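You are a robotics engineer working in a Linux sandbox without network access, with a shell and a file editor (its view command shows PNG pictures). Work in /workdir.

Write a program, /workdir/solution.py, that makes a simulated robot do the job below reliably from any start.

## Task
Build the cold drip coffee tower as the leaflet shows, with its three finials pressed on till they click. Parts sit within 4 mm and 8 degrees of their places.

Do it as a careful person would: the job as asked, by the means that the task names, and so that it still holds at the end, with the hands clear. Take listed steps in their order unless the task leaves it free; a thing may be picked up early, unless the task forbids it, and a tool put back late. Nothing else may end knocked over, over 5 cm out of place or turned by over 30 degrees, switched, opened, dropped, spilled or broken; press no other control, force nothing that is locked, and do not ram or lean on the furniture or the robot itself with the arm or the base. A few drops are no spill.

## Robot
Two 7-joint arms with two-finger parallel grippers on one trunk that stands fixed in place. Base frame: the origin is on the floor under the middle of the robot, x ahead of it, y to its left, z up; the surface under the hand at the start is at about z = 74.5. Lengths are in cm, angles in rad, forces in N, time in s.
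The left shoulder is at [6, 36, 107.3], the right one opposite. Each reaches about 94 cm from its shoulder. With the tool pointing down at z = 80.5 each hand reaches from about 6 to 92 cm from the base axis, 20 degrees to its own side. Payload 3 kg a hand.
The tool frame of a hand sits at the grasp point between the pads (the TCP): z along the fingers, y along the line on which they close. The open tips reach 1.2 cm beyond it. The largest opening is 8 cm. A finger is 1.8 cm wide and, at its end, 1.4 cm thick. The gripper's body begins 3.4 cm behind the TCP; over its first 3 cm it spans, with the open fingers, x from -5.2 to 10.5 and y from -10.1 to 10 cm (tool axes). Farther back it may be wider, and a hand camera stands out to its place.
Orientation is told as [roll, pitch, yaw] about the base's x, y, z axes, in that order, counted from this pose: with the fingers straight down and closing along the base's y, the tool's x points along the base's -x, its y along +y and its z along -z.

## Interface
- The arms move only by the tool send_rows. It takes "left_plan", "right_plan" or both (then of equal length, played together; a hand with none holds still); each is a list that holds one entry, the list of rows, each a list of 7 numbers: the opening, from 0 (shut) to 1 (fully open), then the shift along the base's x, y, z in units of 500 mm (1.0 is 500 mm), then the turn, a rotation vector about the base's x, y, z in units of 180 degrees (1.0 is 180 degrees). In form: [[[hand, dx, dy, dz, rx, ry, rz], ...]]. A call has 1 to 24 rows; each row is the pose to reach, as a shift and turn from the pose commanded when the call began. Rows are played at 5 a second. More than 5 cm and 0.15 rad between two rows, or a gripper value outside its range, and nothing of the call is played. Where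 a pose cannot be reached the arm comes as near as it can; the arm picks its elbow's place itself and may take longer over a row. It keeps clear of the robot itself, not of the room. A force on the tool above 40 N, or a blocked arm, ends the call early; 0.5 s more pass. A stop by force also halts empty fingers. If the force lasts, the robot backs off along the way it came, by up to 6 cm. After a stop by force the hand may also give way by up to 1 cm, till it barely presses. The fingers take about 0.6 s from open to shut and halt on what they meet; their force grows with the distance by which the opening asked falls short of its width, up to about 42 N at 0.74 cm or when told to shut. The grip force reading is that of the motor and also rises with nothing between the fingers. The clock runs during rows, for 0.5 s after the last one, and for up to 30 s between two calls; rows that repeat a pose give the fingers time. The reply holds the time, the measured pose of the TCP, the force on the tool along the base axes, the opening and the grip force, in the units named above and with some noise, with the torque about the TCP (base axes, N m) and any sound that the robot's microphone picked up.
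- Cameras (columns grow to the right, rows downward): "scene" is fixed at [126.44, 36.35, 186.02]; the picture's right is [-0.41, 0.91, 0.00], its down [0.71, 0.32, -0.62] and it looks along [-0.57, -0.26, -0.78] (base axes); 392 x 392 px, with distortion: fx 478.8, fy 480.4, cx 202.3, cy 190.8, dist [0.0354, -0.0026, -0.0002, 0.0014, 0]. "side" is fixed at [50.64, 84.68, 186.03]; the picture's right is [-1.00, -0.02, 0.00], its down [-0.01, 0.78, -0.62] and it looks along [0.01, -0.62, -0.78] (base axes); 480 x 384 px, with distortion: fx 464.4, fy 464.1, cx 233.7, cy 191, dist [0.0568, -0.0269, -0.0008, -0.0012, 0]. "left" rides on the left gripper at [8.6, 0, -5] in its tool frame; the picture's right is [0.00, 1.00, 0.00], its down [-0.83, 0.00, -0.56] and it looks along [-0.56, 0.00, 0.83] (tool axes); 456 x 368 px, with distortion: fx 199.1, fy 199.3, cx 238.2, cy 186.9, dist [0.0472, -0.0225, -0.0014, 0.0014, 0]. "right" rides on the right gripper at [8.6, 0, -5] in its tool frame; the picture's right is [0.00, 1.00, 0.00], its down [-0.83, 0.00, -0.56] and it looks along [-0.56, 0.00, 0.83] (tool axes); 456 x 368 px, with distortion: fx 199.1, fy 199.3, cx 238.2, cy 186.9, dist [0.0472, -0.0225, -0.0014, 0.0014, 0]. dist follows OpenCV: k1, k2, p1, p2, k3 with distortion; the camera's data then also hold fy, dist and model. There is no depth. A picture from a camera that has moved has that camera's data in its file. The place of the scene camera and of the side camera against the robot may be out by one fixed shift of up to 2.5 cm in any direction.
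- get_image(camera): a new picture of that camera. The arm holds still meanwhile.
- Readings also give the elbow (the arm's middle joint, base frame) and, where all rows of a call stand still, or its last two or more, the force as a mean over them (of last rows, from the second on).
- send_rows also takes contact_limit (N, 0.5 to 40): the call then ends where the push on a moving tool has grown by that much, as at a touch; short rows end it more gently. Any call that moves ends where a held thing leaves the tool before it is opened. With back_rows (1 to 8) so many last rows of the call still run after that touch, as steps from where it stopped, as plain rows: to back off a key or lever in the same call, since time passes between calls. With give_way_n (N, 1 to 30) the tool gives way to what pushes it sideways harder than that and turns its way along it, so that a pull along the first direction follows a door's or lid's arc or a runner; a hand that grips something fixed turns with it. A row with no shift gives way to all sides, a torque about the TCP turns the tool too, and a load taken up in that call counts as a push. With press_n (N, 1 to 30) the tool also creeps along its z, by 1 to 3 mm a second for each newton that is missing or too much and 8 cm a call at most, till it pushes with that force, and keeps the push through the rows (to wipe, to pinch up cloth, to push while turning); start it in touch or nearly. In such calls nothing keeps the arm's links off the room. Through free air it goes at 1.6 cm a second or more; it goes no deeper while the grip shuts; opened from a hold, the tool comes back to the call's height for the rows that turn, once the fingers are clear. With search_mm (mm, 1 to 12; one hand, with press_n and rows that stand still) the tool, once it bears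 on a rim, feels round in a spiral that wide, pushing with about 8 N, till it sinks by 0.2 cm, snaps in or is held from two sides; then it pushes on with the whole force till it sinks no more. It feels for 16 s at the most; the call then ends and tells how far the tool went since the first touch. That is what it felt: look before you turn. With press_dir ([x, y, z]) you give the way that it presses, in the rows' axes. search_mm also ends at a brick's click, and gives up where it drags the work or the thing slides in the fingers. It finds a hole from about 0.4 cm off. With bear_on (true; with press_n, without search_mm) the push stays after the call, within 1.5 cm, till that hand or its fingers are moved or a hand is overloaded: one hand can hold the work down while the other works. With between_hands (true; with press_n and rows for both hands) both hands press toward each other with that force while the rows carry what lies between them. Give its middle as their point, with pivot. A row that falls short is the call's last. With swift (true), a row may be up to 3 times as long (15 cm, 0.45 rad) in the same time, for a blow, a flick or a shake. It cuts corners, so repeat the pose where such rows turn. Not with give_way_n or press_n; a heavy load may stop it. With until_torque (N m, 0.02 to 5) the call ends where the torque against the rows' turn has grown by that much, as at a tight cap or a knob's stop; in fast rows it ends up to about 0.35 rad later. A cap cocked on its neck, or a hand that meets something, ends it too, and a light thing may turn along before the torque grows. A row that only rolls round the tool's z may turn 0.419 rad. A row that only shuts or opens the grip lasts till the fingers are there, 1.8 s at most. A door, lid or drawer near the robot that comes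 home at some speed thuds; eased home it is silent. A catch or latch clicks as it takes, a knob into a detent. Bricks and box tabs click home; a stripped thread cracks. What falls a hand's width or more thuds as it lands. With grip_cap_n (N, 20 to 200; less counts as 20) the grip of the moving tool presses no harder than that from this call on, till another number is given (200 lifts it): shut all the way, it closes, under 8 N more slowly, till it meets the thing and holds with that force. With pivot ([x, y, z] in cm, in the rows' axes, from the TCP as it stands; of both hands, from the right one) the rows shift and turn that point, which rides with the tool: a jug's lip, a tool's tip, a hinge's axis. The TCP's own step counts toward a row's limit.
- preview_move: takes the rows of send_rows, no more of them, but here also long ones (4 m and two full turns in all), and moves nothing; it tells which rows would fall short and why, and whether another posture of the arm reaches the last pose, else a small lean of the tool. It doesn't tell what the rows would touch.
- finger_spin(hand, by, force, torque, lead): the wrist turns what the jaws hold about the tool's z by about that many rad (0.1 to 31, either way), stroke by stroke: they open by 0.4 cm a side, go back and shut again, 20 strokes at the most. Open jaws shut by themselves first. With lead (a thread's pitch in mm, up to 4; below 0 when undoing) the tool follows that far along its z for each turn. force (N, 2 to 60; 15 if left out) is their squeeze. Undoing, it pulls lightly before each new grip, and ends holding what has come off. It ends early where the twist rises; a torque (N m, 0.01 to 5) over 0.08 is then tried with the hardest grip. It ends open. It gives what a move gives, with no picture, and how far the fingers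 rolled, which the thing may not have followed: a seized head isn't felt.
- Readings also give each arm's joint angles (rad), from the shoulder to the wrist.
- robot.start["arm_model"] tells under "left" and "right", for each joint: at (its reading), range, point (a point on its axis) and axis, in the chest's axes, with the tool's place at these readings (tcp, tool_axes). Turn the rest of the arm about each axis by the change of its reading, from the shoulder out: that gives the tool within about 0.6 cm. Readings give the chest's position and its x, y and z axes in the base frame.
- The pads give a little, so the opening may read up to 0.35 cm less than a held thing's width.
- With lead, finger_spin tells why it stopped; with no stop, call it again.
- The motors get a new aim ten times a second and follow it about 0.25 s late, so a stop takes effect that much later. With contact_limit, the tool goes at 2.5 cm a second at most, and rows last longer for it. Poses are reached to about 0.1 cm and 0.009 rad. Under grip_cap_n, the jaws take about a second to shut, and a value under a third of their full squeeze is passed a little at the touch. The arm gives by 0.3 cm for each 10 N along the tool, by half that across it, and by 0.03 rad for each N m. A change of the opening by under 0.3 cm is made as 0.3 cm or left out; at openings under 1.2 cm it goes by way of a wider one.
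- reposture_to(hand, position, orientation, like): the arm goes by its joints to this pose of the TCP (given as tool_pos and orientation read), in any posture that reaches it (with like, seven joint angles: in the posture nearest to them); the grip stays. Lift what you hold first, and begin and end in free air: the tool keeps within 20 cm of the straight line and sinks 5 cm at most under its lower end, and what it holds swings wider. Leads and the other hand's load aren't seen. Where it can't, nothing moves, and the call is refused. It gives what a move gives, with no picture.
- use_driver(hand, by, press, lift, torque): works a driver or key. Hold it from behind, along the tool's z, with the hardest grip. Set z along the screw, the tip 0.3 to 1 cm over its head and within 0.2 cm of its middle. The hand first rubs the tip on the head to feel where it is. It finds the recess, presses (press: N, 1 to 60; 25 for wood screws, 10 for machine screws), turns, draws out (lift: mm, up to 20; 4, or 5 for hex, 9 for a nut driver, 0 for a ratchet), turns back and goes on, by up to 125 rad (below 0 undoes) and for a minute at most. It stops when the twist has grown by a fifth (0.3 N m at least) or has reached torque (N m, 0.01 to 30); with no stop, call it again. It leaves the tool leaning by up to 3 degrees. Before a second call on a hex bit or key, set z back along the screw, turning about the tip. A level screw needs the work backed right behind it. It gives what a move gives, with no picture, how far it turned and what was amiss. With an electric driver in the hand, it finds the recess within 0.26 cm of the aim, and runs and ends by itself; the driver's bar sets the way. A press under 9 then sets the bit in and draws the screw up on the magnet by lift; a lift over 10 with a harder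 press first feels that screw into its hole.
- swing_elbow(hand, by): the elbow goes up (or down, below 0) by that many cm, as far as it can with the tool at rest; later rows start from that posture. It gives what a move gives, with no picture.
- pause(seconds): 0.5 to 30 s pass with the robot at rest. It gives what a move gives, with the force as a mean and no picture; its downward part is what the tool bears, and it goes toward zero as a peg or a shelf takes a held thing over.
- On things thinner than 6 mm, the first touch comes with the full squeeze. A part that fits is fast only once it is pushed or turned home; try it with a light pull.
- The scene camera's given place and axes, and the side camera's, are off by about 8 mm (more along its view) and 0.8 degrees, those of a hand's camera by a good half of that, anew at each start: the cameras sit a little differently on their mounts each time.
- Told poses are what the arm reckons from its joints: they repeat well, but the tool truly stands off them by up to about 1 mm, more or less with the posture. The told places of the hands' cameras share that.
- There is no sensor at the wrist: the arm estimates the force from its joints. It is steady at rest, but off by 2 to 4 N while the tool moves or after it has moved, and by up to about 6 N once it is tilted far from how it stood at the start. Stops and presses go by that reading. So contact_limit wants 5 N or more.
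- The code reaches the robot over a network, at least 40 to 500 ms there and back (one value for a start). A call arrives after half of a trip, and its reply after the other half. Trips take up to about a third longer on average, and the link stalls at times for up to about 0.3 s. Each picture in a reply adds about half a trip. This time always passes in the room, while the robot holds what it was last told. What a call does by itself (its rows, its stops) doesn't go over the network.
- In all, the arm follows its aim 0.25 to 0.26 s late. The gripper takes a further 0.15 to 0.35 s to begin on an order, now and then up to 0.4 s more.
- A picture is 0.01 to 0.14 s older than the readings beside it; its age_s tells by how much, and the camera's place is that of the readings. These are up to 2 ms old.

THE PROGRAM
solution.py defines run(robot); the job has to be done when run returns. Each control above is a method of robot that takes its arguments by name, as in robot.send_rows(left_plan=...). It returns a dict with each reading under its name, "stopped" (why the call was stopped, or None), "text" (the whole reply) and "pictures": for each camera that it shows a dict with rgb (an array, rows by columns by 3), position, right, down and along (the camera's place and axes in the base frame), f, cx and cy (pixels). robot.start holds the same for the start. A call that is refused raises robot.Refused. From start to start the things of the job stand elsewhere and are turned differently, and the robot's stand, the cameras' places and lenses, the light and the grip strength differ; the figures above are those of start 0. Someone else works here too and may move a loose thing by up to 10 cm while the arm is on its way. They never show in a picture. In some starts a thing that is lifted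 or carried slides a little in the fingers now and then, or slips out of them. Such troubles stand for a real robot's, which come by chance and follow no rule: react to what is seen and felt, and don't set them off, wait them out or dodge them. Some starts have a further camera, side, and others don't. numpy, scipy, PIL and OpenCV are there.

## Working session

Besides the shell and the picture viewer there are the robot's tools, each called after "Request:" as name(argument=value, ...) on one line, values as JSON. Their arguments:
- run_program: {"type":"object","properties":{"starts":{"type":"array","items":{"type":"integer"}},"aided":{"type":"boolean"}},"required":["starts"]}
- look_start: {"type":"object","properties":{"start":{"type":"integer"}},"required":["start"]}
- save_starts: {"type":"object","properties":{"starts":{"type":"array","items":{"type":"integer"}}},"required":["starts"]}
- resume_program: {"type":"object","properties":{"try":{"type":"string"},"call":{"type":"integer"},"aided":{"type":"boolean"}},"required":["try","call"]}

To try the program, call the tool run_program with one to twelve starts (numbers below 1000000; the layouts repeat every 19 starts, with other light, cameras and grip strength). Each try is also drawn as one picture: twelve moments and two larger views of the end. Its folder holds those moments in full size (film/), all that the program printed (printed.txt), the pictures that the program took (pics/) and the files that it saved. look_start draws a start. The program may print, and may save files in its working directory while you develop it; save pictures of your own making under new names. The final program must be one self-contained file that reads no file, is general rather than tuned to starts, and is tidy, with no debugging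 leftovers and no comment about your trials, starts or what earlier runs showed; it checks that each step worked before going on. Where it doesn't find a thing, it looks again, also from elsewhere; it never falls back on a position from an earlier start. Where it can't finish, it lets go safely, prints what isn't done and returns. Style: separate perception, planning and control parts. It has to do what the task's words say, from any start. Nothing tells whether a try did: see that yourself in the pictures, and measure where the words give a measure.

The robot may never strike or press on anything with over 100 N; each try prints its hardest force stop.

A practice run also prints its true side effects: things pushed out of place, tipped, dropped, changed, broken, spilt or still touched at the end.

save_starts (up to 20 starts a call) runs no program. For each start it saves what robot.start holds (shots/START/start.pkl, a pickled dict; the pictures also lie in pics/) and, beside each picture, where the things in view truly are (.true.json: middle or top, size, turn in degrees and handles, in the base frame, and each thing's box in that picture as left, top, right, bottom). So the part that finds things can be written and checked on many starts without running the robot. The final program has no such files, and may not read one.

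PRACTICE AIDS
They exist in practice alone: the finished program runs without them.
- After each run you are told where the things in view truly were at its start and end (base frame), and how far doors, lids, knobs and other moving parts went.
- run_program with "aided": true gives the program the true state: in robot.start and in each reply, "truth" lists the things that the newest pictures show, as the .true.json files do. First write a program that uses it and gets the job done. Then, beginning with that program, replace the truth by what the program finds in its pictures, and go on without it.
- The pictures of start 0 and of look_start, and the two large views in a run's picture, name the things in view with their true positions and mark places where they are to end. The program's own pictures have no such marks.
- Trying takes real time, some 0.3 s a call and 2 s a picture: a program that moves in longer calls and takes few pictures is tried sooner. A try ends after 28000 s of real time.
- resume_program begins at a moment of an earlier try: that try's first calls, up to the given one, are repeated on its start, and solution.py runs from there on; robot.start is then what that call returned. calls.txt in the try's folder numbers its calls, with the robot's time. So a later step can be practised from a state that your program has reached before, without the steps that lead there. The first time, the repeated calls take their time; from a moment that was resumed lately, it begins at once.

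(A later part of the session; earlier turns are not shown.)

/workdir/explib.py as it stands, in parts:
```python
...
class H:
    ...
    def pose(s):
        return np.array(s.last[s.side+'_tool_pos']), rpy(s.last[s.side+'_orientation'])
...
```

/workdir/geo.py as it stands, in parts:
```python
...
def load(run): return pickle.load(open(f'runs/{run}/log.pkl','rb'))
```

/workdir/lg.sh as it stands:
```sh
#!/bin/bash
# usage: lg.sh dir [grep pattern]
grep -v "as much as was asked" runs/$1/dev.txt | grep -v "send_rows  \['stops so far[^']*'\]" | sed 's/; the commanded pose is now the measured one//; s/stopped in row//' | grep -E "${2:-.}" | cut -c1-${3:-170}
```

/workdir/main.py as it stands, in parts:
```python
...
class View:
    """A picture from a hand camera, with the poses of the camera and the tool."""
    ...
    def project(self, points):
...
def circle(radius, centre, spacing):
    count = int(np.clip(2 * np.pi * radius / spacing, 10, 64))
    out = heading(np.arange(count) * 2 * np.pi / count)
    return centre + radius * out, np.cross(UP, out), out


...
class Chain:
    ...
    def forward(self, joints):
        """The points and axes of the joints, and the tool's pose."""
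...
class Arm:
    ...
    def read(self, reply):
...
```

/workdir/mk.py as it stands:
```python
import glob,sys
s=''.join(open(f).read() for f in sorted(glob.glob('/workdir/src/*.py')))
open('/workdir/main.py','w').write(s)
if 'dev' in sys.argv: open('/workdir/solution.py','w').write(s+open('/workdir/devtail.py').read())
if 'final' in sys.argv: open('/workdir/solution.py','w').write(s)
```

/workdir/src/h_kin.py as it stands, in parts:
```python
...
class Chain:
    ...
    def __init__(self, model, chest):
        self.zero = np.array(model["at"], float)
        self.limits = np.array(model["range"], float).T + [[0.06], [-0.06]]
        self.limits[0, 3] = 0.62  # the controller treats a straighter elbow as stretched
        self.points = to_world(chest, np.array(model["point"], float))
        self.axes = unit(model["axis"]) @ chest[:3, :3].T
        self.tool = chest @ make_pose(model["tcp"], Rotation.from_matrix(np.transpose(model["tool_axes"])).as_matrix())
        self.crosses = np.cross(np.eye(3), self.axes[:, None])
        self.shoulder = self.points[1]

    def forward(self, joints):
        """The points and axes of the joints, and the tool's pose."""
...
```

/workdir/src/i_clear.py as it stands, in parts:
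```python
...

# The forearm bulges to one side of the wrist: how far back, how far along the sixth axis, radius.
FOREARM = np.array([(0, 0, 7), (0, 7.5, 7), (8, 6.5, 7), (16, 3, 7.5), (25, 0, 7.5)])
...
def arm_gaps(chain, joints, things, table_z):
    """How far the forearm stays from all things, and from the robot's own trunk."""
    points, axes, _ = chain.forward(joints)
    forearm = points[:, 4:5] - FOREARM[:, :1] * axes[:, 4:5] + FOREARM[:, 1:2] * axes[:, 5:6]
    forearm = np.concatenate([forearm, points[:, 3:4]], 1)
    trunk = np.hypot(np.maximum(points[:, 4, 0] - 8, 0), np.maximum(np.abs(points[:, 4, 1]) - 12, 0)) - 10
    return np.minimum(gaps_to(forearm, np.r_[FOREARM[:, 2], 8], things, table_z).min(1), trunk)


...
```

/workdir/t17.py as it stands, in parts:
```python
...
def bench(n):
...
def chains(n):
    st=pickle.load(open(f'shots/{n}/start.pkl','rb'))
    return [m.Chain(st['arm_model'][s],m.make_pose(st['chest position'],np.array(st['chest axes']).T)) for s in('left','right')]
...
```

View /workdir/start0/pics/000_scene.png

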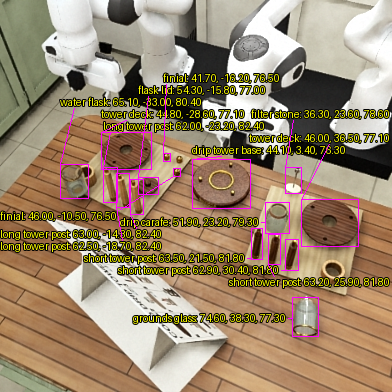

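```bash
cd /workdir && python - <<'E'
import re
s=open('src/i_clear.py').read()
s=s.replace("""    forearm = points[:, 4:5] - FOREARM[:, :1] * axes[:, 4:5] + FOREARM[:, 1:2] * axes[:, 5:6]
""","""    back = axes[:, 4:5] * np.sign(((points[:, 3:4] - points[:, 4:5]) * axes[:, 4:5]).sum(-1, keepdims=True))
    forearm = points[:, 4:5] + FOREARM[:, :1] * back + FOREARM[:, 1:2] * axes[:, 5:6]
""")
open('src/i_clear.py','w').write(s)
E
python mk.py && cat > t20.py <<'E'
from t17 import *
ims=[]
for n in(0,4,7):
  st=pickle.load(open(f'shots/{n}/start.pkl','rb'));C=chains(n)
  for cam in('scene','side'):
    if cam not in st['pictures']: continue
    v=m.View(st['pictures'][cam]); im=cv2.resize(np.ascontiguousarray(v.rgb[...,::-1]),None,fx=2,fy=2,interpolation=cv2.INTER_CUBIC)
    for s,c in zip(('left','right'),C):
        pts,ax,_=c.forward(np.array([st[s+'_joint angles']]))
        back=ax[:,4:5]*np.sign(((pts[:,3:4]-pts[:,4:5])*ax[:,4:5]).sum(-1,keepdims=True))
        f=(pts[:,4:5]+m.FOREARM[:,:1]*back+m.FOREARM[:,1:2]*ax[:,5:6])[0]
        for p,r in zip(f,m.FOREARM[:,2]):
            u=v.project(p[None])[0]*2; cv2.circle(im,tuple(u.astype(int)),int(2*r*v.focal[0]/((p-v.eye)@v.pose[:3,2])),(0,0,255),1)
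    ims.append(cv2.resize(im[:400],(784,400)))
ims=ims[:4]
cv2.imwrite('v/a.png',np.vstack([np.hstack(ims[:2]),np.hstack(ims[2:4])]))
E
python t20.py
```

```text
(no output)
```

View /workdir/v/a.png

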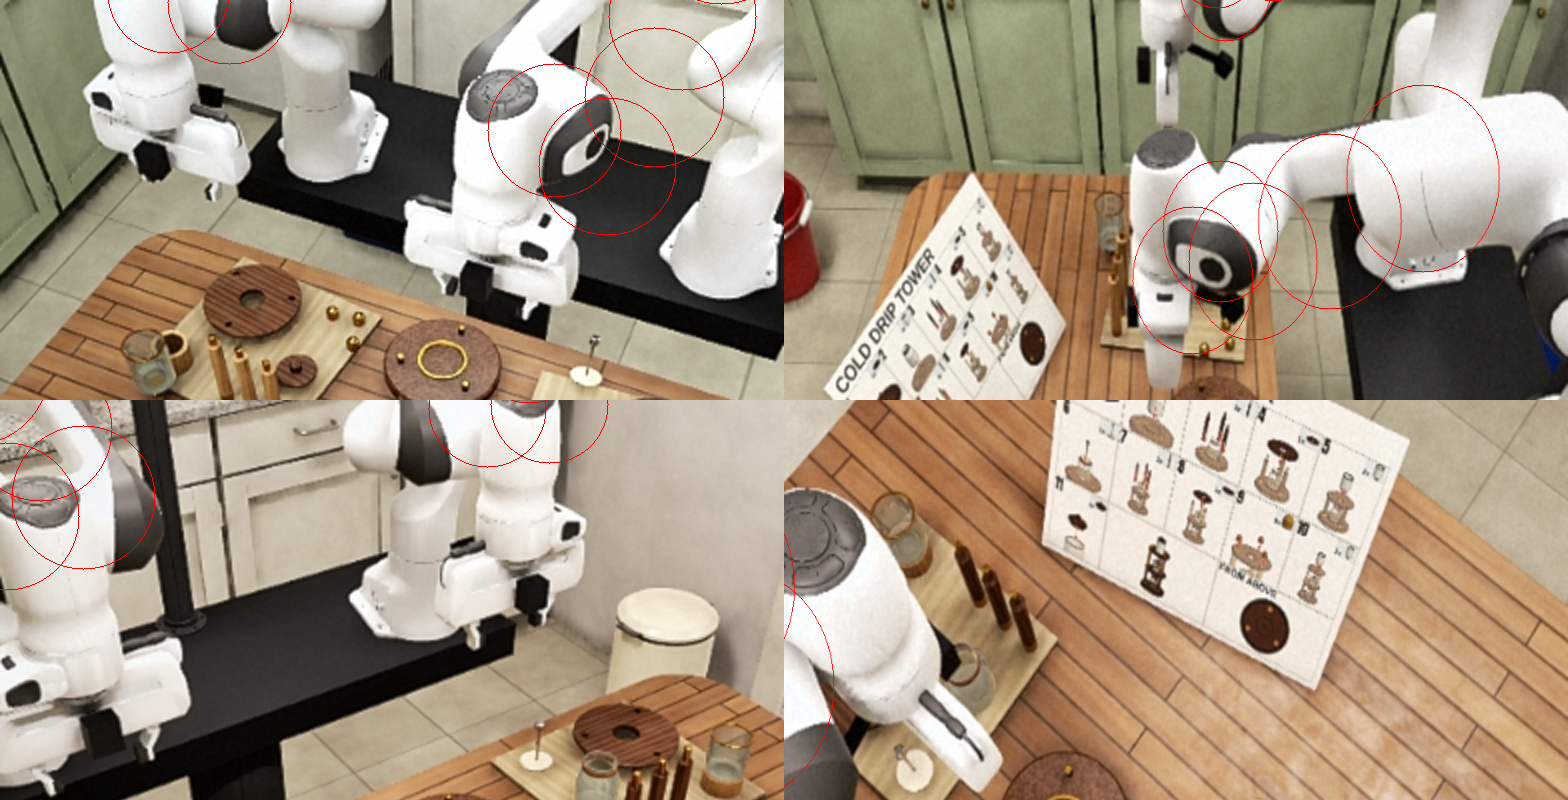

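```bash
cd /workdir && python - <<'E'
s=open('src/i_clear.py').read()
s=s.replace("""    back = axes[:, 4:5] * np.sign(((points[:, 3:4] - points[:, 4:5]) * axes[:, 4:5]).sum(-1, keepdims=True))
    forearm = points[:, 4:5] + FOREARM[:, :1] * back + FOREARM[:, 1:2] * axes[:, 5:6]
""","""    forearm = points[:, 4:5] + chain.mirror * (FOREARM[:, :1] * axes[:, 4:5] - FOREARM[:, 1:2] * axes[:, 5:6])
""").replace("how far back, how far along the sixth axis, radius.","how far back, how far aside, radius.")
open('src/i_clear.py','w').write(s)
s=open('src/h_kin.py').read()
s=s.replace("""        self.shoulder = self.points[1]
""","""        self.shoulder = self.points[1]
        self.mirror = np.sign((self.points[3] - self.points[4]) @ self.axes[4])  # the arms are mirror images
""")
open('src/h_kin.py','w').write(s)
E
python mk.py && export OMP_NUM_THREADS=1 && (python t17.py 1 3 5 8 2 > o1.txt 2>&1 & python t17.py 9 10 14 15 16 18 > o2.txt 2>&1; wait; cat o1.txt o2.txt); python - <<'E'
from t17 import *
B=bench(6); print([(p.kind.name,round(p.score,2)) for p in B.parts])
E
```

```text
deck 4; short post 91; long post 93; carafe 47; grounds glass 68; flask 55; filter stone 102; lid 39; finial 144; 
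start 1 655
   grounds glass [69.53 56.2  77.26] [-0.11  0.99 -0.03] L c4.0 lean47 sl45 0.4s
start 3 611
   grounds glass [75.19 42.2  77.64] [0.71 0.19 0.68] L c2.9 lean2 sl45 0.4s
   finial [ 52.82 -13.71  75.63] [0. 0. 1.] R c5.4 lean15 sl15 1.2s
   flask [ 82.17 -38.04  77.33] [ 1.    0.03 -0.02] R c9.0 lean14 sl105 REST[ 51.05 -51.    77.5 ] ax[1. 0. 0.] 0.3s
start 5 653
   grounds glass [76.96 43.69 77.4 ] [ 0.56 -0.83 -0.02] L c8.0 lean1 sl90 REST[53.55 32.   78.3 ] ax[1. 0. 0.] 0.5s
   finial [56.85 -3.63 75.84] [0.33 0.94 0.01] R c16.9 lean16 sl105 REST[ 42.   -37.05  75.48] ax[0. 1. 0.] 7.8s
start 8 626
   grounds glass [58.67 38.13 77.76] [0.72 0.14 0.67] L c2.8 lean25 sl30 0.3s
   finial [36.08 -6.58 76.27] [0. 0. 1.] NONE 0.9s
   finial [ 29.19 -10.79  76.53] [0. 0. 1.] R c5.4 lean15 sl15 0.7s
start 2 601
   grounds glass [82.66 30.73 77.38] [ 0.76 -0.65 -0.02] L c9.4 lean1 sl90 REST[54.55 47.   77.3 ] ax[1. 0. 0.] 0.4s
   finial [ 59.61 -14.32  75.75] [0. 0. 1.] R c8.2 lean30 sl30 1.2s
deck 4; short post 91; long post 93; carafe 47; grounds glass 68; flask 55; filter stone 102; lid 39; finial 144; 
start 9 682
   grounds glass [60.8  28.17 77.32] [ 0.35 -0.94 -0.01] L c8.9 lean0 sl90 REST[46.55 21.   78.3 ] ax[1. 0. 0.] 0.5s
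   finial [ 39.62 -17.19  76.51] [0. 0. 1.] R c5.2 lean0 sl0 1.4s
   flask [ 47.94 -25.26  78.73] [-0.28  0.93  0.23] R c4.1 lean17 sl60 0.3s
start 10 675
   finial [ 47.57 -13.19  75.71] [0. 0. 1.] NONE 1.3s
   flask [ 72.16 -41.75  77.45] [ 0.96 -0.29  0.  ] R c4.7 lean15 sl75 0.3s
start 14 647
   finial [53.48 -9.43 75.54] [0. 0. 1.] NONE 1.2s
   flask [ 71.04 -28.39  77.42] [ 0.96  0.29 -0.  ] R c11.3 lean21 sl105 REST[ 40.05 -47.    77.5 ] ax[1. 0. 0.] 0.3s
start 15 636
   grounds glass [60.77 55.45 77.79] [-0.24  0.7   0.68] L c2.5 lean47 sl0 0.5s
   finial [58.35 -3.2  75.81] [0. 0. 1.] NONE 1.2s
start 16 685
   grounds glass [77.12 46.95 77.77] [0.71 0.11 0.7 ] L c2.8 lean1 sl45 0.5s
start 18 576
   finial [45.85  5.16 75.81] [0. 0. 1.] L c9.3 lean45 sl45 4.1s
   flask [ 75.81 -28.66  77.43] [ 0.91 -0.41  0.02] R c6.1 lean14 sl75 0.2s
[('deck', 0.77), ('base', 0.7), ('deck', 0.66), ('long post', 0.66), ('long post', 0.65), ('short post', 0.59), ('short post', 0.57), ('long post', 0.56), ('short post', 0.53), ('grounds glass', 0.51), ('carafe', 0.42), ('lid', 0.68), ('filter stone', 0.64), ('finial', 0.79), ('finial', 0.78), ('finial', 0.75)]
```

```bash
cd /workdir && python mk.py dev
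```

```text
(no output)
```

Request:
run_program(starts=[8,3,9,5], aided=true)

```text
start 8: the program ran to its end; ended at 790 s after 817 calls; force stops 0; side effects: none; picture: runs/011_start8/film.png
truly, at the start (base frame, cm): drip tower base middle [37.6, 3.0, 76.3], turned -87.0 degrees; drip carafe middle [41.5, 24.1, 79.3], turned -87.0 degrees; short tower post middle [52.6, 31.2, 81.8], turned -87.0 degrees; long tower post middle [51.6, -13.1, 82.4], turned -91.0 degrees; short tower post middle [52.8, 26.7, 81.8], turned -87.0 degrees; long tower post middle [51.5, -17.6, 82.4], turned -91.0 degrees; short tower post middle [53.1, 22.2, 81.8], turned -87.0 degrees; long tower post middle [51.4, -22.1, 82.4], turned -91.0 degrees; tower deck middle [35.7, 37.4, 77.1], turned -87.0 degrees; tower deck middle [34.7, -28.9, 77.1], turned -91.0 degrees; grounds glass middle [58.6, 38.1, 77.7], turned -5.0 degrees; filter stone middle [32.5, 23.5, 79.1], turned -87.0 degrees; water flask middle [54.9, -28.1, 80.4], turned 72.0 degrees; flask lid middle [44.8, -15.8, 77.0], turned -91.0 degrees; finial middle [28.1, -18.1, 76.5], turned -111.0 degrees; finial middle [29.2, -10.8, 76.5], turned 21.0 degrees
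truly, at the end (base frame, cm): drip tower base middle [37.6, 3.0, 76.3], turned -86.0 degrees; drip carafe middle [37.6, 3.0, 80.5], turned -117.0 degrees; short tower post middle [34.2, 8.2, 83.1], turned -88.0 degrees; long tower post middle [34.9, -2.5, 95.0], turned -89.0 degrees; short tower post middle [34.9, -2.6, 83.0], turned -105.0 degrees; long tower post middle [43.8, 3.5, 94.9], turned -87.0 degrees; short tower post middle [43.8, 3.4, 83.0], turned -53.0 degrees; long tower post middle [34.2, 8.2, 95.0], turned -82.0 degrees; tower deck middle [37.6, 3.0, 87.6], turned -86.0 degrees; tower deck middle [37.7, 3.0, 100.6], turned -86.0 degrees; grounds glass middle [37.7, 2.9, 89.8], turned -98.0 degrees; filter stone middle [37.7, 2.9, 92.0], turned -87.0 degrees; water flask middle [54.9, -28.1, 80.4], turned 72.0 degrees; flask lid middle [44.8, -15.8, 77.0], turned -91.0 degrees; finial middle [35.3, -18.3, 76.5], turned -106.0 degrees; finial middle [43.8, 3.5, 102.1], turned 30.0 degrees
Trying again: the left arm finds no way back
Trying again: the left arm finds no way back
Trying again: the left arm finds no way back
Trying again: the left arm finds no way back
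Trying again: the left arm finds no way back
Trying again: the left arm finds no way back
Trying again: the left arm finds no way back
Trying again: the left arm finds no way back
Trying again: the left arm finds no way back
Trying again: the left arm finds no way back
Trying again: the left arm finds no way back
Trying again: the left arm finds no way back
Trying again: the left arm finds no way back
Trying again: the left arm finds no way back
Trying again: the left arm finds no way back
Trying again: the left arm finds no way back
The left arm stays where it is: the left arm finds no way back
Not done: finial, flask, lid.

start 3: the program ran to its end; ended at 908 s after 678 calls; force stops 1, the hardest at 40 N; side effects: none; picture: runs/011_start3/film.png
truly, at the start (base frame, cm): drip tower base middle [58.9, -1.2, 76.3], turned -77.0 degrees; drip carafe middle [60.8, 13.9, 79.0], turned 69.0 degrees; short tower post middle [68.0, 27.0, 81.8], turned -90.0 degrees; long tower post middle [68.2, -17.7, 82.4], turned -89.0 degrees; short tower post middle [68.0, 22.5, 81.8], turned -90.0 degrees; long tower post middle [68.3, -22.2, 82.4], turned -89.0 degrees; short tower post middle [68.0, 18.0, 81.8], turned -90.0 degrees; long tower post middle [68.4, -26.7, 82.4], turned -89.0 degrees; tower deck middle [51.5, 34.2, 77.1], turned -90.0 degrees; tower deck middle [52.1, -34.3, 77.1], turned -89.0 degrees; grounds glass middle [75.2, 41.9, 77.7], turned 98.0 degrees; filter stone middle [47.2, 22.9, 79.1], turned -178.0 degrees; water flask middle [82.3, -38.0, 77.5], turned 92.0 degrees; flask lid middle [59.7, -20.4, 77.0], turned -89.0 degrees; finial middle [52.9, -13.5, 75.5], turned -168.0 degrees; finial middle [48.1, -23.2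, 76.5], turned -116.0 degrees
truly, at the end (base frame, cm): drip tower base middle [59.0, -1.1, 76.3], turned -77.0 degrees; drip carafe middle [59.1, -1.1, 80.5], turned 61.0 degrees; short tower post middle [57.2, -7.0, 83.1], turned -129.0 degrees; long tower post middle [57.3, -7.0, 95.0], turned -81.0 degrees; short tower post middle [65.0, 0.3, 83.1], turned -136.0 degrees; long tower post middle [65.0, 0.2, 95.0], turned -85.0 degrees; short tower post middle [54.8, 3.4, 83.0], turned -93.0 degrees; long tower post middle [54.7, 3.4, 94.9], turned -100.0 degrees; tower deck middle [59.0, -1.1, 100.6], turned -77.0 degrees; tower deck middle [59.0, -1.1, 87.6], turned -77.0 degrees; grounds glass middle [58.9, -1.0, 89.8], turned -14.0 degrees; filter stone middle [59.0, -1.0, 92.0], turned -178.0 degrees; water flask middle [82.3, -38.0, 77.5], turned 92.0 degrees; flask lid middle [59.7, -20.4, 77.0], turned -89.0 degrees; finial middle [53.8, -9.4, 75.5], turned -39.0 degrees; finial middle [48.1, -23.2, 76.5], turned -116.0 degrees
Trying again: the finial slipped out of the right hand
Trying again: no grip was found for the finial
Trying again: the fingers closed to 0.0 cm on the finial
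Trying again: no grip was found for the finial
Trying again: no grip was found for the finial
Trying again: no grip was found for the finial
Trying again: no grip was found for the finial
Trying again: no grip was found for the finial
Trying again: no grip was found for the finial
Trying again: no grip was found for the finial
Trying again: no grip was found for the finial
Trying again: no grip was found for the finial
Trying again: no grip was found for the finial
Trying again: no grip was found for the finial
Trying again: no grip was found for the finial
Trying again: no grip was found for the finial
Trying again: no grip was found for the finial
Trying again: no grip was found for the finial
Trying again: no grip was found for the finial
Not done: finial, flask, lid.

start 9: the program ran to its end; ended at 1173 s after 719 calls; force stops 0; side effects: none; picture: runs/011_start9/film.png
truly, at the start (base frame, cm): drip tower base middle [39.2, 0.9, 76.3], turned 63.0 degrees; drip carafe middle [43.3, 20.8, 79.3], turned -93.0 degrees; short tower post middle [55.1, 26.6, 81.8], turned -96.0 degrees; long tower post middle [54.9, -17.1, 82.4], turned -94.0 degrees; short tower post middle [54.9, 22.1, 81.8], turned -93.0 degrees; long tower post middle [54.6, -21.6, 82.4], turned -94.0 degrees; short tower post middle [54.6, 17.6, 81.8], turned -93.0 degrees; long tower post middle [54.3, -26.1, 82.4], turned -94.0 degrees; tower deck middle [39.1, 34.8, 77.1], turned -93.0 degrees; tower deck middle [37.3, -32.1, 77.1], turned -94.0 degrees; grounds glass middle [60.9, 28.1, 77.3], turned 21.0 degrees; filter stone middle [27.9, 21.6, 78.6], turned 172.0 degrees; water flask middle [47.8, -25.4, 78.8], turned 14.0 degrees; flask lid middle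 [45.9, -17.9, 77.0], turned -95.0 degrees; finial middle [27.2, -19.0, 75.5], turned -158.0 degrees; finial middle [39.5, -17.3, 76.5], turned -127.0 degrees
truly, at the end (base frame, cm): drip tower base middle [39.2, 0.9, 76.3], turned 63.0 degrees; drip carafe middle [39.3, 0.9, 80.5], turned -90.0 degrees; short tower post middle [39.5, -5.3, 83.0], turned -127.0 degrees; long tower post middle [39.6, -5.3, 94.9], turned -90.0 degrees; short tower post middle [33.7, 3.7, 83.0], turned -55.0 degrees; long tower post middle [33.7, 3.7, 94.9], turned -97.0 degrees; short tower post middle [44.4, 4.3, 83.1], turned -156.0 degrees; long tower post middle [44.4, 4.4, 95.0], turned -90.0 degrees; tower deck middle [39.2, 0.9, 100.6], turned -57.0 degrees; tower deck middle [39.3, 0.9, 87.6], turned -57.0 degrees; grounds glass middle [39.3, 1.0, 89.8], turned 64.0 degrees; filter stone middle [39.3, 1.0, 92.0], turned 171.0 degrees; water flask middle [47.6, -27.4, 79.0], turned 6.0 degrees; flask lid middle [61.0, -51.1, 76.0], turned -110.0 degrees; finial middle [27.2, -19.0, 75.5], turned -158.0 degrees; finial middle [39.6, -5.3, 102.1], turned -127.0 degrees
Trying again: the finial has shifted
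Trying again: no grip was found for the finial
Trying again: no grip was found for the finial
Trying again: no grip was found for the finial
Trying again: no grip was found for the finial
Trying again: no grip was found for the finial
Trying again: no grip was found for the finial
Trying again: no grip was found for the finial
Trying again: no grip was found for the finial
Trying again: no grip was found for the finial
Trying again: no grip was found for the finial
Trying again: no grip was found for the finial
Trying again: no grip was found for the finial
Trying again: no grip was found for the finial
Trying again: no grip was found for the finial
Trying again: no grip was found for the finial
Not done: finial, flask, lid.

start 5: the program ran to its end; ended at 213 s after 141 calls; force stops 0; side effects: dt finial2 is still touched; picture: runs/011_start5/film.png
truly, at the start (base frame, cm): drip tower base middle [50.7, 9.9, 76.3], turned 75.0 degrees; drip carafe middle [48.9, 30.9, 79.3], turned -90.0 degrees; short tower post middle [63.0, 37.0, 81.8], turned -92.0 degrees; long tower post middle [64.1, -8.8, 82.4], turned -93.0 degrees; short tower post middle [63.0, 32.5, 81.8], turned -90.0 degrees; long tower post middle [63.8, -13.3, 82.4], turned -93.0 degrees; short tower post middle [63.0, 28.0, 81.8], turned -90.0 degrees; long tower post middle [63.6, -17.8, 82.4], turned -93.0 degrees; tower deck middle [46.5, 44.2, 77.1], turned -90.0 degrees; tower deck middle [46.7, -24.1, 77.1], turned -93.0 degrees; grounds glass middle [77.2, 43.9, 77.3], turned 34.0 degrees; filter stone middle [67.5, 54.2, 78.6], turned 61.0 degrees; water flask middle [59.0, -34.7, 80.4], turned -167.0 degrees; flask lid middle [55.5, -10.9, 77.0], turned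 -93.0 degrees; finial middle [42.8, -7.7, 76.5], turned 127.0 degrees; finial middle [57.0, -3.6, 75.5], turned 164.0 degrees
truly, at the end (base frame, cm): drip tower base middle [50.7, 9.9, 76.3], turned 75.0 degrees; drip carafe middle [48.9, 30.9, 79.3], turned -90.0 degrees; short tower post middle [63.0, 37.0, 81.8], turned -92.0 degrees; long tower post middle [64.1, -8.8, 82.4], turned -93.0 degrees; short tower post middle [63.0, 32.5, 81.8], turned -90.0 degrees; long tower post middle [63.8, -13.3, 82.4], turned -93.0 degrees; short tower post middle [63.0, 28.0, 81.8], turned -90.0 degrees; long tower post middle [63.6, -17.8, 82.4], turned -93.0 degrees; tower deck middle [46.5, 44.2, 77.1], turned -90.0 degrees; tower deck middle [46.7, -24.1, 77.1], turned -93.0 degrees; grounds glass middle [77.2, 43.9, 77.3], turned 34.0 degrees; filter stone middle [67.5, 54.2, 78.6], turned 61.0 degrees; water flask middle [59.0, -34.7, 80.4], turned -167.0 degrees; flask lid middle [55.5, -10.9, 77.0], turned -93.0 degrees; finial middle [42.8, -7.7, 76.5], turned 127.0 degrees; finial middle [31.6, -51.9, 111.2], turned 99.0 degrees
Trying again: the right arm finds no way to carry the finial
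Trying again: no place was found to put down the finial
Trying again: no place was found to put down the finial
Trying again: no place was found to put down the finial
Trying again: no place was found to put down the finial
Trying again: no place was found to put down the finial
Trying again: no place was found to put down the finial
Trying again: no place was found to put down the finial
Trying again: no place was found to put down the finial
Trying again: no place was found to put down the finial
Trying again: no place was found to put down the finial
Trying again: no place was found to put down the finial
Trying again: no place was found to put down the finial
Trying again: no place was found to put down the finial
Trying again: no place was found to put down the finial
Trying again: no place was found to put down the finial
Trying again: no place was found to put down the finial
Trying again: no place was found to put down the finial
Not done: carafe, short post, deck, grounds glass, filter stone, long post, deck, finial, flask, lid.
```

```bash
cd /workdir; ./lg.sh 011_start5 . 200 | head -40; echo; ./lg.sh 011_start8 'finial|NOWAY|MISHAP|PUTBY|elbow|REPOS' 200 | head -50
```

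```text
72s c60 p18 survey 74.5056087403648 [('base', 0.69), ('deck', 0.69), ('deck', 0.68), ('short', 0.71), ('short', 0.7), ('short', 0.61), ('long ', 0.6), ('long ', 0.58), ('long ', 0.5), ('groun', 0.58),
101s c71 p21 inspect base 3 [50.49  9.81 76.43] err[-0.21 -0.09  0.13] t0.0/0 s0.61 dyaw0.0 moved 0.0
111s c80 p24 inspect finial 3 [42.57 -7.73 76.69] err[-0.23 -0.03  0.19] t0.0/0 s0.83 moved 0.4
119s c89 p27 inspect finial 3 [56.81 -3.67 75.55] err[-0.19 -0.07  0.05] t90.0/88 s0.65 moved 0.2
119s c89 p27 NOWAY left [59.28  3.93 82.1 ] [53.4   5.27 81.2 ] [-0.  0. -1.] [ 0.05  0.67  0.51  1.91 -0.49  0.69  0.85]
135s c93 p28 NOWAY left [49.91  0.41 81.87] [58.71  3.86 82.53] [-0.  0. -1.] [-0.45  1.07  1.19  2.05 -1.25  1.05 -3.54]
147s c98 p29   elbow [ 0.08  0.69  0.68  1.5  -0.46  1.11  0.84] [ 0.29  0.62  0.39  1.51 -0.25  1.07  0.73] [ 0.   -0.05  0.01]
149s c101 p30 inspect finial 3 [56.8  -3.64 75.67] err[-0.2  -0.04  0.17] t90.0/88 s0.66 moved 0.1
167s c112 p33 inspect finial 3 [57.05 -3.6  75.46] err[ 0.05  0.   -0.04] t90.0/88 s0.68 moved 0.3
167s c112 p33 PICK finial right lean 15 slant 75
173s c116 p34   confirm [57.03 -3.57 75.5 ] err[0.03 0.03 0.  ] t90.0/88 s0.68
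177s c119 p35   confirm [57.02 -3.57 75.52] err[0.02 0.03 0.02] t90.0/88 s0.68
180s c121 p35   gap 1.84 q [ 0.07  0.8   0.61  1.76 -0.69  1.05 -0.21]
180s c121 p35 MISHAP the right arm finds no way to carry the finial
181s c122 p35 MISHAP no place was found to put down the finial
183s c123 p35 MISHAP no place was found to put down the finial
184s c124 p35 MISHAP no place was found to put down the finial
186s c125 p35 MISHAP no place was found to put down the finial
188s c126 p35 MISHAP no place was found to put down the finial
189s c127 p35 MISHAP no place was found to put down the finial
191s c128 p35 MISHAP no place was found to put down the finial
192s c129 p35 MISHAP no place was found to put down the finial
194s c130 p35 MISHAP no place was found to put down the finial
196s c131 p35 MISHAP no place was found to put down the finial
197s c132 p35 MISHAP no place was found to put down the finial
199s c133 p35 MISHAP no place was found to put down the finial
200s c134 p35 MISHAP no place was found to put down the finial
202s c135 p35 MISHAP no place was found to put down the finial
204s c136 p35 MISHAP no place was found to put down the finial
205s c137 p35 MISHAP no place was found to put down the finial
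207s c138 p35 MISHAP no place was found to put down the finial
208s c139 p35   elbow [ 0.07  0.8   0.61  1.76 -0.69  1.05 -0.21] [ 0.28  0.71  0.37  1.78 -0.49  0.96 -0.33] [0.   0.02 0.03]
213s c141 p35 END cpu 42

115s c78 p24 inspect finial 3 [ 29.25 -10.77  76.56] err[0.05 0.03 0.06] t0.0/0 s0.82 moved 0.1
124s c87 p27 inspect finial 3 [36.13 -6.52 76.34] err[ 6.93  4.28 -0.16] t0.0/0 s0.64 moved 0.1
133s c91 p28   elbow [-0.28  0.47  0.9   2.55 -0.92  0.46  0.12] [ 0.03  0.34  0.64  2.58 -0.61  0.34 -0.09] [-0.05  0.03 -0.01]
138s c97 p30 inspect finial 3 [36.04 -6.45 76.33] err[ 6.84  4.35 -0.17] t0.0/0 s0.50 moved 0.1
138s c97 p30 PICK finial right lean 15 slant 15
164s c114 p34 PUTBY finial [ 61.06 -46.    76.23] [-0. -0.  1.]
383s c288 p87   elbow [-0.76  0.46  0.79  2.23 -0.55  0.65  0.21] [-0.46  0.36  0.49  2.24 -0.31  0.59  0.04] [0.03 0.03 0.03]
405s c303 p91   elbow [-0.25 -0.65  0.98  2.68  1.22  1.17 -2.07] [ 0.29 -0.41  0.5   2.71  0.97  0.87 -1.93] [0.1  0.02 0.05]
434s c326 p98   elbow [-0.04 -0.47  0.88  2.74  0.51  0.79 -0.13] [ 0.23 -0.38  0.58  2.75  0.31  0.74  0.03] [ 0.02  0.03 -0.03]
620s c462 p138   elbow [ 0.55  0.81  0.59  1.41 -0.48  1.07  0.68] [ 0.69  0.75  0.39  1.42 -0.3   1.03  0.59] [0.04 0.   0.03]
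667s c502 p150 inspect finial 3 [ 29.25 -10.81  76.62] err[ 0.05 -0.01  0.12] t0.0/0 s0.74 moved 0.1
667s c502 p150 PICK finial left lean 30 slant 30
700s c529 p158 SEATED finial [ 43.83   3.45 102.25] err[0.03 0.05 0.05] t0.0/0 s0.70 cpu 78
724s c545 p162 inspect finial 3 [ 35.39 -18.32  76.64] err[ 0.09 -0.02  0.14] t0.0/0 s0.79 moved 7.2
724s c549 p162 NOWAY left [ 24.67 -25.87  83.01] [ 32.  52. 112.] [ 0.  0. -1.] [ 1.05  0.64  0.25  1.83 -0.23  0.7  -0.21]
724s c553 p162 NOWAY left [ 24.67 -25.87  83.01] [ 24.67 -25.87 119.81] [ 0. -0. -1.] [ 1.05  0.64  0.25  1.83 -0.23  0.7  -0.21]
724s c557 p162 NOWAY left [ 24.67 -25.87  83.01] [ 24.66 -25.87 123.81] [ 0. -0. -1.] [ 1.05  0.64  0.25  1.83 -0.23  0.7  -0.21]
724s c561 p162 NOWAY left [ 24.67 -25.87  83.01] [ 24.66 -25.86 128.81] [ 0. -0. -1.] [ 1.05  0.64  0.25  1.83 -0.23  0.7  -0.21]
724s c561 p162 MISHAP the left arm finds no way back
724s c565 p162 NOWAY left [ 24.67 -25.87  83.01] [ 32.  52. 112.] [ 0.  0. -1.] [ 1.05  0.64  0.25  1.83 -0.23  0.7  -0.21]
724s c569 p162 NOWAY left [ 24.67 -25.87  83.01] [ 24.67 -25.87 119.81] [ 0. -0. -1.] [ 1.05  0.64  0.25  1.83 -0.23  0.7  -0.21]
724s c573 p162 NOWAY left [ 24.67 -25.87  83.01] [ 24.66 -25.87 123.81] [ 0. -0. -1.] [ 1.05  0.64  0.25  1.83 -0.23  0.7  -0.21]
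724s c577 p162 NOWAY left [ 24.67 -25.87  83.01] [ 24.66 -25.86 128.81] [ 0. -0. -1.] [ 1.05  0.64  0.25  1.83 -0.23  0.7  -0.21]
724s c577 p162 MISHAP the left arm finds no way back
724s c581 p162 NOWAY left [ 24.67 -25.87  83.01] [ 32.  52. 112.] [ 0.  0. -1.] [ 1.05  0.64  0.25  1.83 -0.23  0.7  -0.21]
724s c585 p162 NOWAY left [ 24.67 -25.87  83.01] [ 24.67 -25.87 119.81] [ 0. -0. -1.] [ 1.05  0.64  0.25  1.83 -0.23  0.7  -0.21]
724s c589 p162 NOWAY left [ 24.67 -25.87  83.01] [ 24.66 -25.87 123.81] [ 0. -0. -1.] [ 1.05  0.64  0.25  1.83 -0.23  0.7  -0.21]
724s c593 p162 NOWAY left [ 24.67 -25.87  83.01] [ 24.66 -25.86 128.81] [ 0. -0. -1.] [ 1.05  0.64  0.25  1.83 -0.23  0.7  -0.21]
724s c593 p162 MISHAP the left arm finds no way back
724s c597 p162 NOWAY left [ 24.67 -25.87  83.01] [ 32.  52. 112.] [ 0.  0. -1.] [ 1.05  0.64  0.25  1.83 -0.23  0.7  -0.21]
724s c601 p162 NOWAY left [ 24.67 -25.87  83.01] [ 24.67 -25.87 119.81] [ 0. -0. -1.] [ 1.05  0.64  0.25  1.83 -0.23  0.7  -0.21]
724s c605 p162 NOWAY left [ 24.67 -25.87  83.01] [ 24.66 -25.87 123.81] [ 0. -0. -1.] [ 1.05  0.64  0.25  1.83 -0.23  0.7  -0.21]
724s c609 p162 NOWAY left [ 24.67 -25.87  83.01] [ 24.66 -25.86 128.81] [ 0. -0. -1.] [ 1.05  0.64  0.25  1.83 -0.23  0.7  -0.21]
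724s c609 p162 MISHAP the left arm finds no way back
724s c613 p162 NOWAY left [ 24.67 -25.87  83.01] [ 32.  52. 112.] [ 0.  0. -1.] [ 1.05  0.64  0.25  1.83 -0.23  0.7  -0.21]
724s c617 p162 NOWAY left [ 24.67 -25.87  83.01] [ 24.67 -25.87 119.81] [ 0. -0. -1.] [ 1.05  0.64  0.25  1.83 -0.23  0.7  -0.21]
724s c621 p162 NOWAY left [ 24.67 -25.87  83.01] [ 24.66 -25.87 123.81] [ 0. -0. -1.] [ 1.05  0.64  0.25  1.83 -0.23  0.7  -0.21]
724s c625 p162 NOWAY left [ 24.67 -25.87  83.01] [ 24.66 -25.86 128.81] [ 0. -0. -1.] [ 1.05  0.64  0.25  1.83 -0.23  0.7  -0.21]
724s c625 p162 MISHAP the left arm finds no way back
724s c629 p162 NOWAY left [ 24.67 -25.87  83.01] [ 32.  52. 112.] [ 0.  0. -1.] [ 1.05  0.64  0.25  1.83 -0.23  0.7  -0.21]
724s c633 p162 NOWAY left [ 24.67 -25.87  83.01] [ 24.67 -25.87 119.81] [ 0. -0. -1.] [ 1.05  0.64  0.25  1.83 -0.23  0.7  -0.21]
724s c637 p162 NOWAY left [ 24.67 -25.87  83.01] [ 24.66 -25.87 123.81] [ 0. -0. -1.] [ 1.05  0.64  0.25  1.83 -0.23  0.7  -0.21]
724s c641 p162 NOWAY left [ 24.67 -25.87  83.01] [ 24.66 -25.86 128.81] [ 0. -0. -1.] [ 1.05  0.64  0.25  1.83 -0.23  0.7  -0.21]
724s c641 p162 MISHAP the left arm finds no way back
724s c645 p162 NOWAY left [ 24.67 -25.87  83.01] [ 32.  52. 112.] [ 0.  0. -1.] [ 1.05  0.64  0.25  1.83 -0.23  0.7  -0.21]
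724s c649 p162 NOWAY left [ 24.67 -25.87  83.01] [ 24.67 -25.87 119.81] [ 0. -0. -1.] [ 1.05  0.64  0.25  1.83 -0.23  0.7  -0.21]
724s c653 p162 NOWAY left [ 24.67 -25.87  83.01] [ 24.66 -25.87 123.81] [ 0. -0. -1.] [ 1.05  0.64  0.25  1.83 -0.23  0.7  -0.21]
724s c657 p162 NOWAY left [ 24.67 -25.87  83.01] [ 24.66 -25.86 128.81] [ 0. -0. -1.] [ 1.05  0.64  0.25  1.83 -0.23  0.7  -0.21]
724s c657 p162 MISHAP the left arm finds no way back
724s c661 p162 NOWAY left [ 24.67 -25.87  83.01] [ 32.  52. 112.] [ 0.  0. -1.] [ 1.05  0.64  0.25  1.83 -0.23  0.7  -0.21]
```

```bash
cd /workdir && ./lg.sh 011_start3 . 220 | awk '$1+0<135 || $1+0>640' | cut -c1-220 | head -70
```

```text
76s c60 p18 survey 74.46157183499275 [('deck', 0.76), ('base', 0.69), ('deck', 0.68), ('short', 0.7), ('short', 0.68), ('short', 0.66), ('long ', 0.62), ('long ', 0.58), ('long ', 0.58), ('groun', 0.65), ('flask', 0.53),
97s c64 p19   elbow [ 0.01  0.64  0.63  1.86 -0.52  0.81  0.91] [ 0.23  0.56  0.38  1.88 -0.29  0.75  0.77] [-0.06 -0.04  0.06]
101s c70 p21 inspect base 3 [58.92 -1.3  76.23] err[ 0.02 -0.1  -0.07] t0.0/0 s0.60 dyaw-0.1 moved 0.3
112s c79 p24 inspect finial 3 [ 52.17 -19.21  76.45] err[ 4.07  3.99 -0.05] t0.0/0 s0.66 moved 0.2
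121s c88 p27 inspect finial 3 [ 52.9  -13.57  75.39] err[-0.   -0.07 -0.11] t90.0/88 s0.53 moved 0.4
641s c496 p147   left -0.02
646s c502 p149 SEATED deck [ 59.03  -1.   100.66] err[0.03 0.2  0.06] t0.0/0 s0.75 dyaw-0.3 cpu 79
662s c513 p152 inspect finial 3 [53.49 -9.94 75.42] err[-0.11 -0.04  0.02] t108.9/113 s0.68 moved 0.2
662s c513 p152 MISHAP no grip was found for the finial
675s c522 p155 inspect finial 3 [53.56 -9.86 76.14] err[-0.04  0.04  0.74] t0.0/113 s0.60 moved 0.7
675s c522 p155 PICK finial right lean 30 slant 30
684s c525 p156   confirm [53.53 -9.87 76.05] err[-0.07  0.03  0.65] t0.0/113 s0.60
686s c527 p157   confirm [53.57 -9.86 76.05] err[-0.03  0.04  0.65] t0.0/113 s0.60
688s c528 p157     send_rows  1 (right hand): the force on the tool passed its limit at 40 N (the reading [] [53.34, -10.32, 77.42] [-0.8, 0.0, 1.6] 0.0
688s c528 p157 MISHAP the fingers closed to 0.0 cm on the finial
702s c539 p160 inspect finial 3 [53.77 -9.41 75.6 ] err[-0.03 -0.01  0.1 ] t90.0/90 s0.68 moved 0.7
702s c539 p160 MISHAP no grip was found for the finial
716s c548 p163 inspect finial 3 [53.8  -9.42 75.42] err[ 0.   -0.02 -0.08] t90.0/90 s0.66 moved 0.2
716s c548 p163 MISHAP no grip was found for the finial
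720s c549 p163   elbow [-0.74  0.38  1.    2.47 -0.65  0.55  0.8 ] [-0.4   0.25  0.69  2.5  -0.36  0.47  0.6 ] [ 0.    0.04 -0.04]
730s c558 p166 inspect finial 3 [53.71 -9.45 75.49] err[-0.09 -0.05 -0.01] t90.0/90 s0.66 moved 0.1
730s c558 p166 MISHAP no grip was found for the finial
744s c567 p169 inspect finial 3 [53.77 -9.51 75.44] err[-0.03 -0.11 -0.06] t90.0/90 s0.65 moved 0.1
744s c567 p169 MISHAP no grip was found for the finial
757s c576 p172 inspect finial 3 [53.79 -9.45 75.49] err[-0.01 -0.05 -0.01] t90.0/90 s0.66 moved 0.1
757s c576 p172 MISHAP no grip was found for the finial
770s c585 p175 inspect finial 3 [53.81 -9.41 75.4 ] err[ 0.01 -0.01 -0.1 ] t90.0/90 s0.69 moved 0.1
770s c585 p175 MISHAP no grip was found for the finial
783s c594 p178 inspect finial 3 [53.78 -9.43 75.44] err[-0.02 -0.03 -0.06] t90.0/90 s0.69 moved 0.1
783s c594 p178 MISHAP no grip was found for the finial
796s c603 p181 inspect finial 3 [53.79 -9.4  75.41] err[-0.01 -0.   -0.09] t90.0/90 s0.66 moved 0.0
796s c603 p181 MISHAP no grip was found for the finial
809s c612 p184 inspect finial 3 [53.78 -9.43 75.39] err[-0.02 -0.03 -0.11] t90.0/90 s0.69 moved 0.0
809s c612 p184 MISHAP no grip was found for the finial
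823s c621 p187 inspect finial 3 [53.79 -9.43 75.44] err[-0.01 -0.03 -0.06] t90.0/90 s0.69 moved 0.0
823s c621 p187 MISHAP no grip was found for the finial
836s c630 p190 inspect finial 3 [53.78 -9.44 75.41] err[-0.02 -0.04 -0.09] t90.0/90 s0.64 moved 0.0
836s c630 p190 MISHAP no grip was found for the finial
843s c634 p191   elbow [-0.56  0.38  1.15  1.82 -0.38  1.19  0.7 ] [-0.34  0.26  0.87  1.83 -0.22  1.16  0.6 ] [-0.02  0.05  0.09]
850s c640 p193 inspect finial 3 [53.84 -9.43 75.34] err[ 0.04 -0.03 -0.16] t90.0/90 s0.64 moved 0.1
850s c640 p193 MISHAP no grip was found for the finial
862s c649 p196 inspect finial 3 [54.1  -9.16 75.04] err[ 0.3   0.24 -0.46] t90.0/90 s0.62 moved 0.5
862s c649 p196 MISHAP no grip was found for the finial
876s c658 p199 inspect finial 3 [53.74 -9.44 75.47] err[-0.06 -0.04 -0.03] t90.0/90 s0.67 moved 0.6
876s c658 p199 MISHAP no grip was found for the finial
889s c667 p202 inspect finial 3 [53.77 -9.45 75.43] err[-0.03 -0.05 -0.07] t90.0/90 s0.67 moved 0.1
889s c667 p202 MISHAP no grip was found for the finial
902s c676 p205 inspect finial 3 [53.77 -9.45 75.42] err[-0.03 -0.05 -0.08] t90.0/90 s0.67 moved 0.0
902s c676 p205 MISHAP no grip was found for the finial
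908s c678 p205 END cpu 133
```

```bash
cd /workdir && ./lg.sh 011_start9 . 200 | awk '$1+0<215' | head -40; ./lg.sh 011_start9 'finial|NOWAY|MISHAP' 160| awk '$1+0>215' | head -20
```

```text
96s c60 p18 survey 74.48120873419543 [('deck', 0.72), ('base', 0.72), ('deck', 0.69), ('long ', 0.63), ('short', 0.62), ('short', 0.61), ('long ', 0.6), ('long ', 0.55), ('short', 0.54), ('flask', 0.6
125s c69 p21 inspect base 3 [39.33  0.96 76.31] err[0.13 0.06 0.01] t0.0/0 s0.65 dyaw-0.1 moved 0.1
137s c78 p24 inspect finial 3 [ 39.59 -17.25  76.54] err[0.09 0.05 0.04] t0.0/0 s0.83 moved 0.1
149s c82 p25   elbow [-0.47  0.45  0.94  2.19 -0.54  0.75 -1.  ] [-0.18  0.33  0.65  2.2  -0.31  0.69 -1.16] [0.02 0.   0.03]
155s c88 p27 inspect lid 3 [ 45.85 -17.8   77.  ] err[-0.05  0.1   0.  ] t0.0/0 s0.55 moved 0.1
155s c88 p27 PICK lid right lean 30 slant 30
162s c92 p28   confirm [ 45.85 -17.8   77.  ] err[-0.05  0.1   0.  ] t0.0/0 s0.55
166s c94 p29   confirm [ 45.85 -17.8   77.01] err[-0.05  0.1   0.01] t0.0/0 s0.55
171s c96 p29   gap 1.64 q [ 0.17  0.29  0.39  2.43 -0.88  0.84 -0.55]
176s c99 p30   load [-0.    0.01 -0.  ] [-0.04 -0.01 -0.01] s0.70
179s c101 p31   load [0.   0.01 0.01] [-0.03  0.01 -0.01] s0.68
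181s c102 p31   over [ 60.99 -50.95  77.15] err[-0.01  0.15 -0.05] t0.0/1 s0.68 lean 30
183s c103 p31   left 0.06
187s c105 p31 PUTBY lid [ 61.04 -50.98  76.04] [-0.  0.  1.]
204s c116 p34 inspect carafe 3 [43.2  20.95 79.4 ] err[-0.1   0.15  0.1 ] t0.0/0 s0.41 moved 0.5
204s c116 p34 PICK carafe left lean 0 slant 0
208s c119 p35   confirm [43.2  20.95 79.4 ] err[-0.1   0.15  0.1 ] t0.0/0 s0.41
214s c122 p36   confirm [43.21 20.95 79.38] err[-0.09  0.15  0.08] t0.0/0 s0.41
885s c528 p154 inspect finial 3 [ 39.49 -17.15  76.53] err[-0.01  0.15  0.03] t0.0/0 s0.78 moved 0.1
885s c528 p154 PICK finial right lean 0 slant 0
925s c554 p162 SEATED finial [ 39.54  -5.19 102.21] err[-0.06  0.11  0.01] t0.0/0 s0.67 cpu 80
962s c574 p166 inspect finial 3 [ 30.76 -21.03  76.61] err[ 3.56 -2.03  1.11] t0.0/0 s0.76 moved 0.2
962s c574 p166 PICK finial left lean 0 slant 0
968s c578 p167 MISHAP the finial has shifted
970s c579 p167 NOWAY left [ 30.76 -21.02  80.77] [ 35.4  -20.81  81.56] [-0.  0. -1.] [ 0.77  0.66  0.4   1.92 -0.41  0.64  0.64]
982s c588 p170 inspect finial 3 [ 35.3  -26.56  76.65] err[ 8.1  -7.56  1.15] t0.0/0 s0.71 moved 7.2
982s c588 p170 MISHAP no grip was found for the finial
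1005s c600 p173 inspect finial 3 [ 35.48 -26.65  76.56] err[ 8.28 -7.65  1.06] t0.0/0 s0.69 moved 0.2
1005s c600 p173 MISHAP no grip was found for the finial
1017s c609 p176 inspect finial 3 [ 35.46 -26.66  76.54] err[ 8.26 -7.66  1.04] t0.0/0 s0.61 moved 0.0
1017s c609 p176 MISHAP no grip was found for the finial
1029s c618 p179 inspect finial 3 [ 35.48 -26.66  76.53] err[ 8.28 -7.66  1.03] t0.0/0 s0.65 moved 0.0
1029s c618 p179 MISHAP no grip was found for the finial
1041s c627 p182 inspect finial 3 [ 35.49 -26.65  76.53] err[ 8.29 -7.65  1.03] t0.0/0 s0.64 moved 0.0
1041s c627 p182 MISHAP no grip was found for the finial
1053s c636 p185 inspect finial 3 [ 35.47 -26.66  76.54] err[ 8.27 -7.66  1.04] t0.0/0 s0.66 moved 0.0
1053s c636 p185 MISHAP no grip was found for the finial
1065s c645 p188 inspect finial 3 [ 35.48 -26.66  76.53] err[ 8.28 -7.66  1.03] t0.0/0 s0.65 moved 0.0
```

```bash
cd /workdir && ./lg.sh 011_start3 . 200 | awk '$1+0>120 && $1+0<200' | head -30; ./lg.sh 011_start3 'MISHAP|NOWAY|GONE|search|SEATED|PUTBY' 130 | awk '$1+0<660'
```

```text
121s c88 p27 inspect finial 3 [ 52.9  -13.57  75.39] err[-0.   -0.07 -0.11] t90.0/88 s0.53 moved 0.4
136s c97 p30 inspect finial 3 [ 52.86 -13.64  75.38] err[-0.04 -0.14 -0.12] t90.0/88 s0.52 moved 0.1
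136s c97 p30 PICK finial right lean 0 slant 90
143s c99 p30   elbow [-0.07  0.6   0.62  2.08 -0.59  0.64 -0.74] [ 0.16  0.53  0.39  2.1  -0.36  0.58 -0.9 ] [-0.03  0.   -0.04]
145s c102 p31   confirm [ 52.87 -13.63  75.36] err[-0.03 -0.13 -0.14] t90.0/88 s0.52
148s c104 p32   confirm [ 52.87 -13.63  75.46] err[-0.03 -0.13 -0.04] t90.0/88 s0.52
151s c106 p32     send_rows  5 (right hand): the held thing left the tool; the commanded pose is now the [] [52.85, -13.28, 79.75] [1.8, 2.0, 0.2] 0.0
151s c106 p32 MISHAP the finial slipped out of the right hand
169s c122 p36 search_near finial ['[ 52.17 -19.21  76.45] err[ 4.07  3.99 -0.05] t0.0/0 s0.66', '[ 48.02 -23.22  76.55] err[-0.08 -0.02  0.05] t9.2/0 s0.77', '[53.36 -9.83 75.4 ] err[-0.14 -0.03  0.  
184s c133 p39 inspect carafe 3 [60.77 14.13 78.52] err[-0.03  0.23 -0.48] t16.2/17 s0.41 moved 0.2
184s c133 p39 PICK carafe left lean 16 slant 0
188s c136 p40   confirm [60.77 14.12 78.53] err[-0.03  0.22 -0.47] t16.0/17 s0.41
192s c138 p41   confirm [60.78 14.1  78.53] err[ 0.08  0.2  -0.47] t15.8/17 s0.41
196s c140 p41   gap 5.93 q [ 0.51  0.54 -0.07  1.95 -0.3   0.8  -0.88]
151s c106 p32 MISHAP the finial slipped out of the right hand
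169s c122 p36 search_near finial ['[ 52.17 -19.21  76.45] err[ 4.07  3.99 -0.05] t0.0/0 s0.66', '[ 48.02 -23.22  76.55] err[-0.08 
216s c159 p47 SEATED carafe [59.02 -1.08 80.48] err[ 0.02  0.12 -0.02] t0.0/0 s0.64 cpu 43
256s c192 p57 SEATED short post [54.8   3.5  83.05] err[0.1  0.2  0.05] t0.0/0 s0.77 cpu 47
293s c224 p67 SEATED short post [64.97  0.33 83.06] err[0.07 0.13 0.06] t0.0/0 s0.80 cpu 50
331s c256 p77 SEATED short post [57.19 -7.01 83.06] err[0.09 0.09 0.06] t0.0/0 s0.67 cpu 53
374s c291 p87 SEATED deck [58.88 -1.29 87.5 ] err[-0.02 -0.09 -0.1 ] t0.0/0 s0.50 dyaw-0.1 cpu 55
427s c331 p98 SEATED grounds glass [59.   -1.05 89.91] err[0.1  0.05 0.11] t0.0/0 s0.64 cpu 59
475s c368 p109 SEATED filter stone [59.05 -0.95 91.97] err[ 0.05  0.15 -0.03] t0.0/0 s0.84 cpu 63
522s c403 p119 SEATED long post [57.19 -7.21 94.86] err[-0.01 -0.11 -0.14] t0.0/0 s0.68 cpu 68
561s c435 p129 SEATED long post [64.93 -0.01 94.86] err[-0.07 -0.11 -0.14] t0.0/0 s0.64 cpu 72
603s c467 p139 SEATED long post [54.68  3.19 94.81] err[-0.02 -0.11 -0.09] t0.0/0 s0.53 cpu 76
646s c502 p149 SEATED deck [ 59.03  -1.   100.66] err[0.03 0.2  0.06] t0.0/0 s0.75 dyaw-0.3 cpu 79
```

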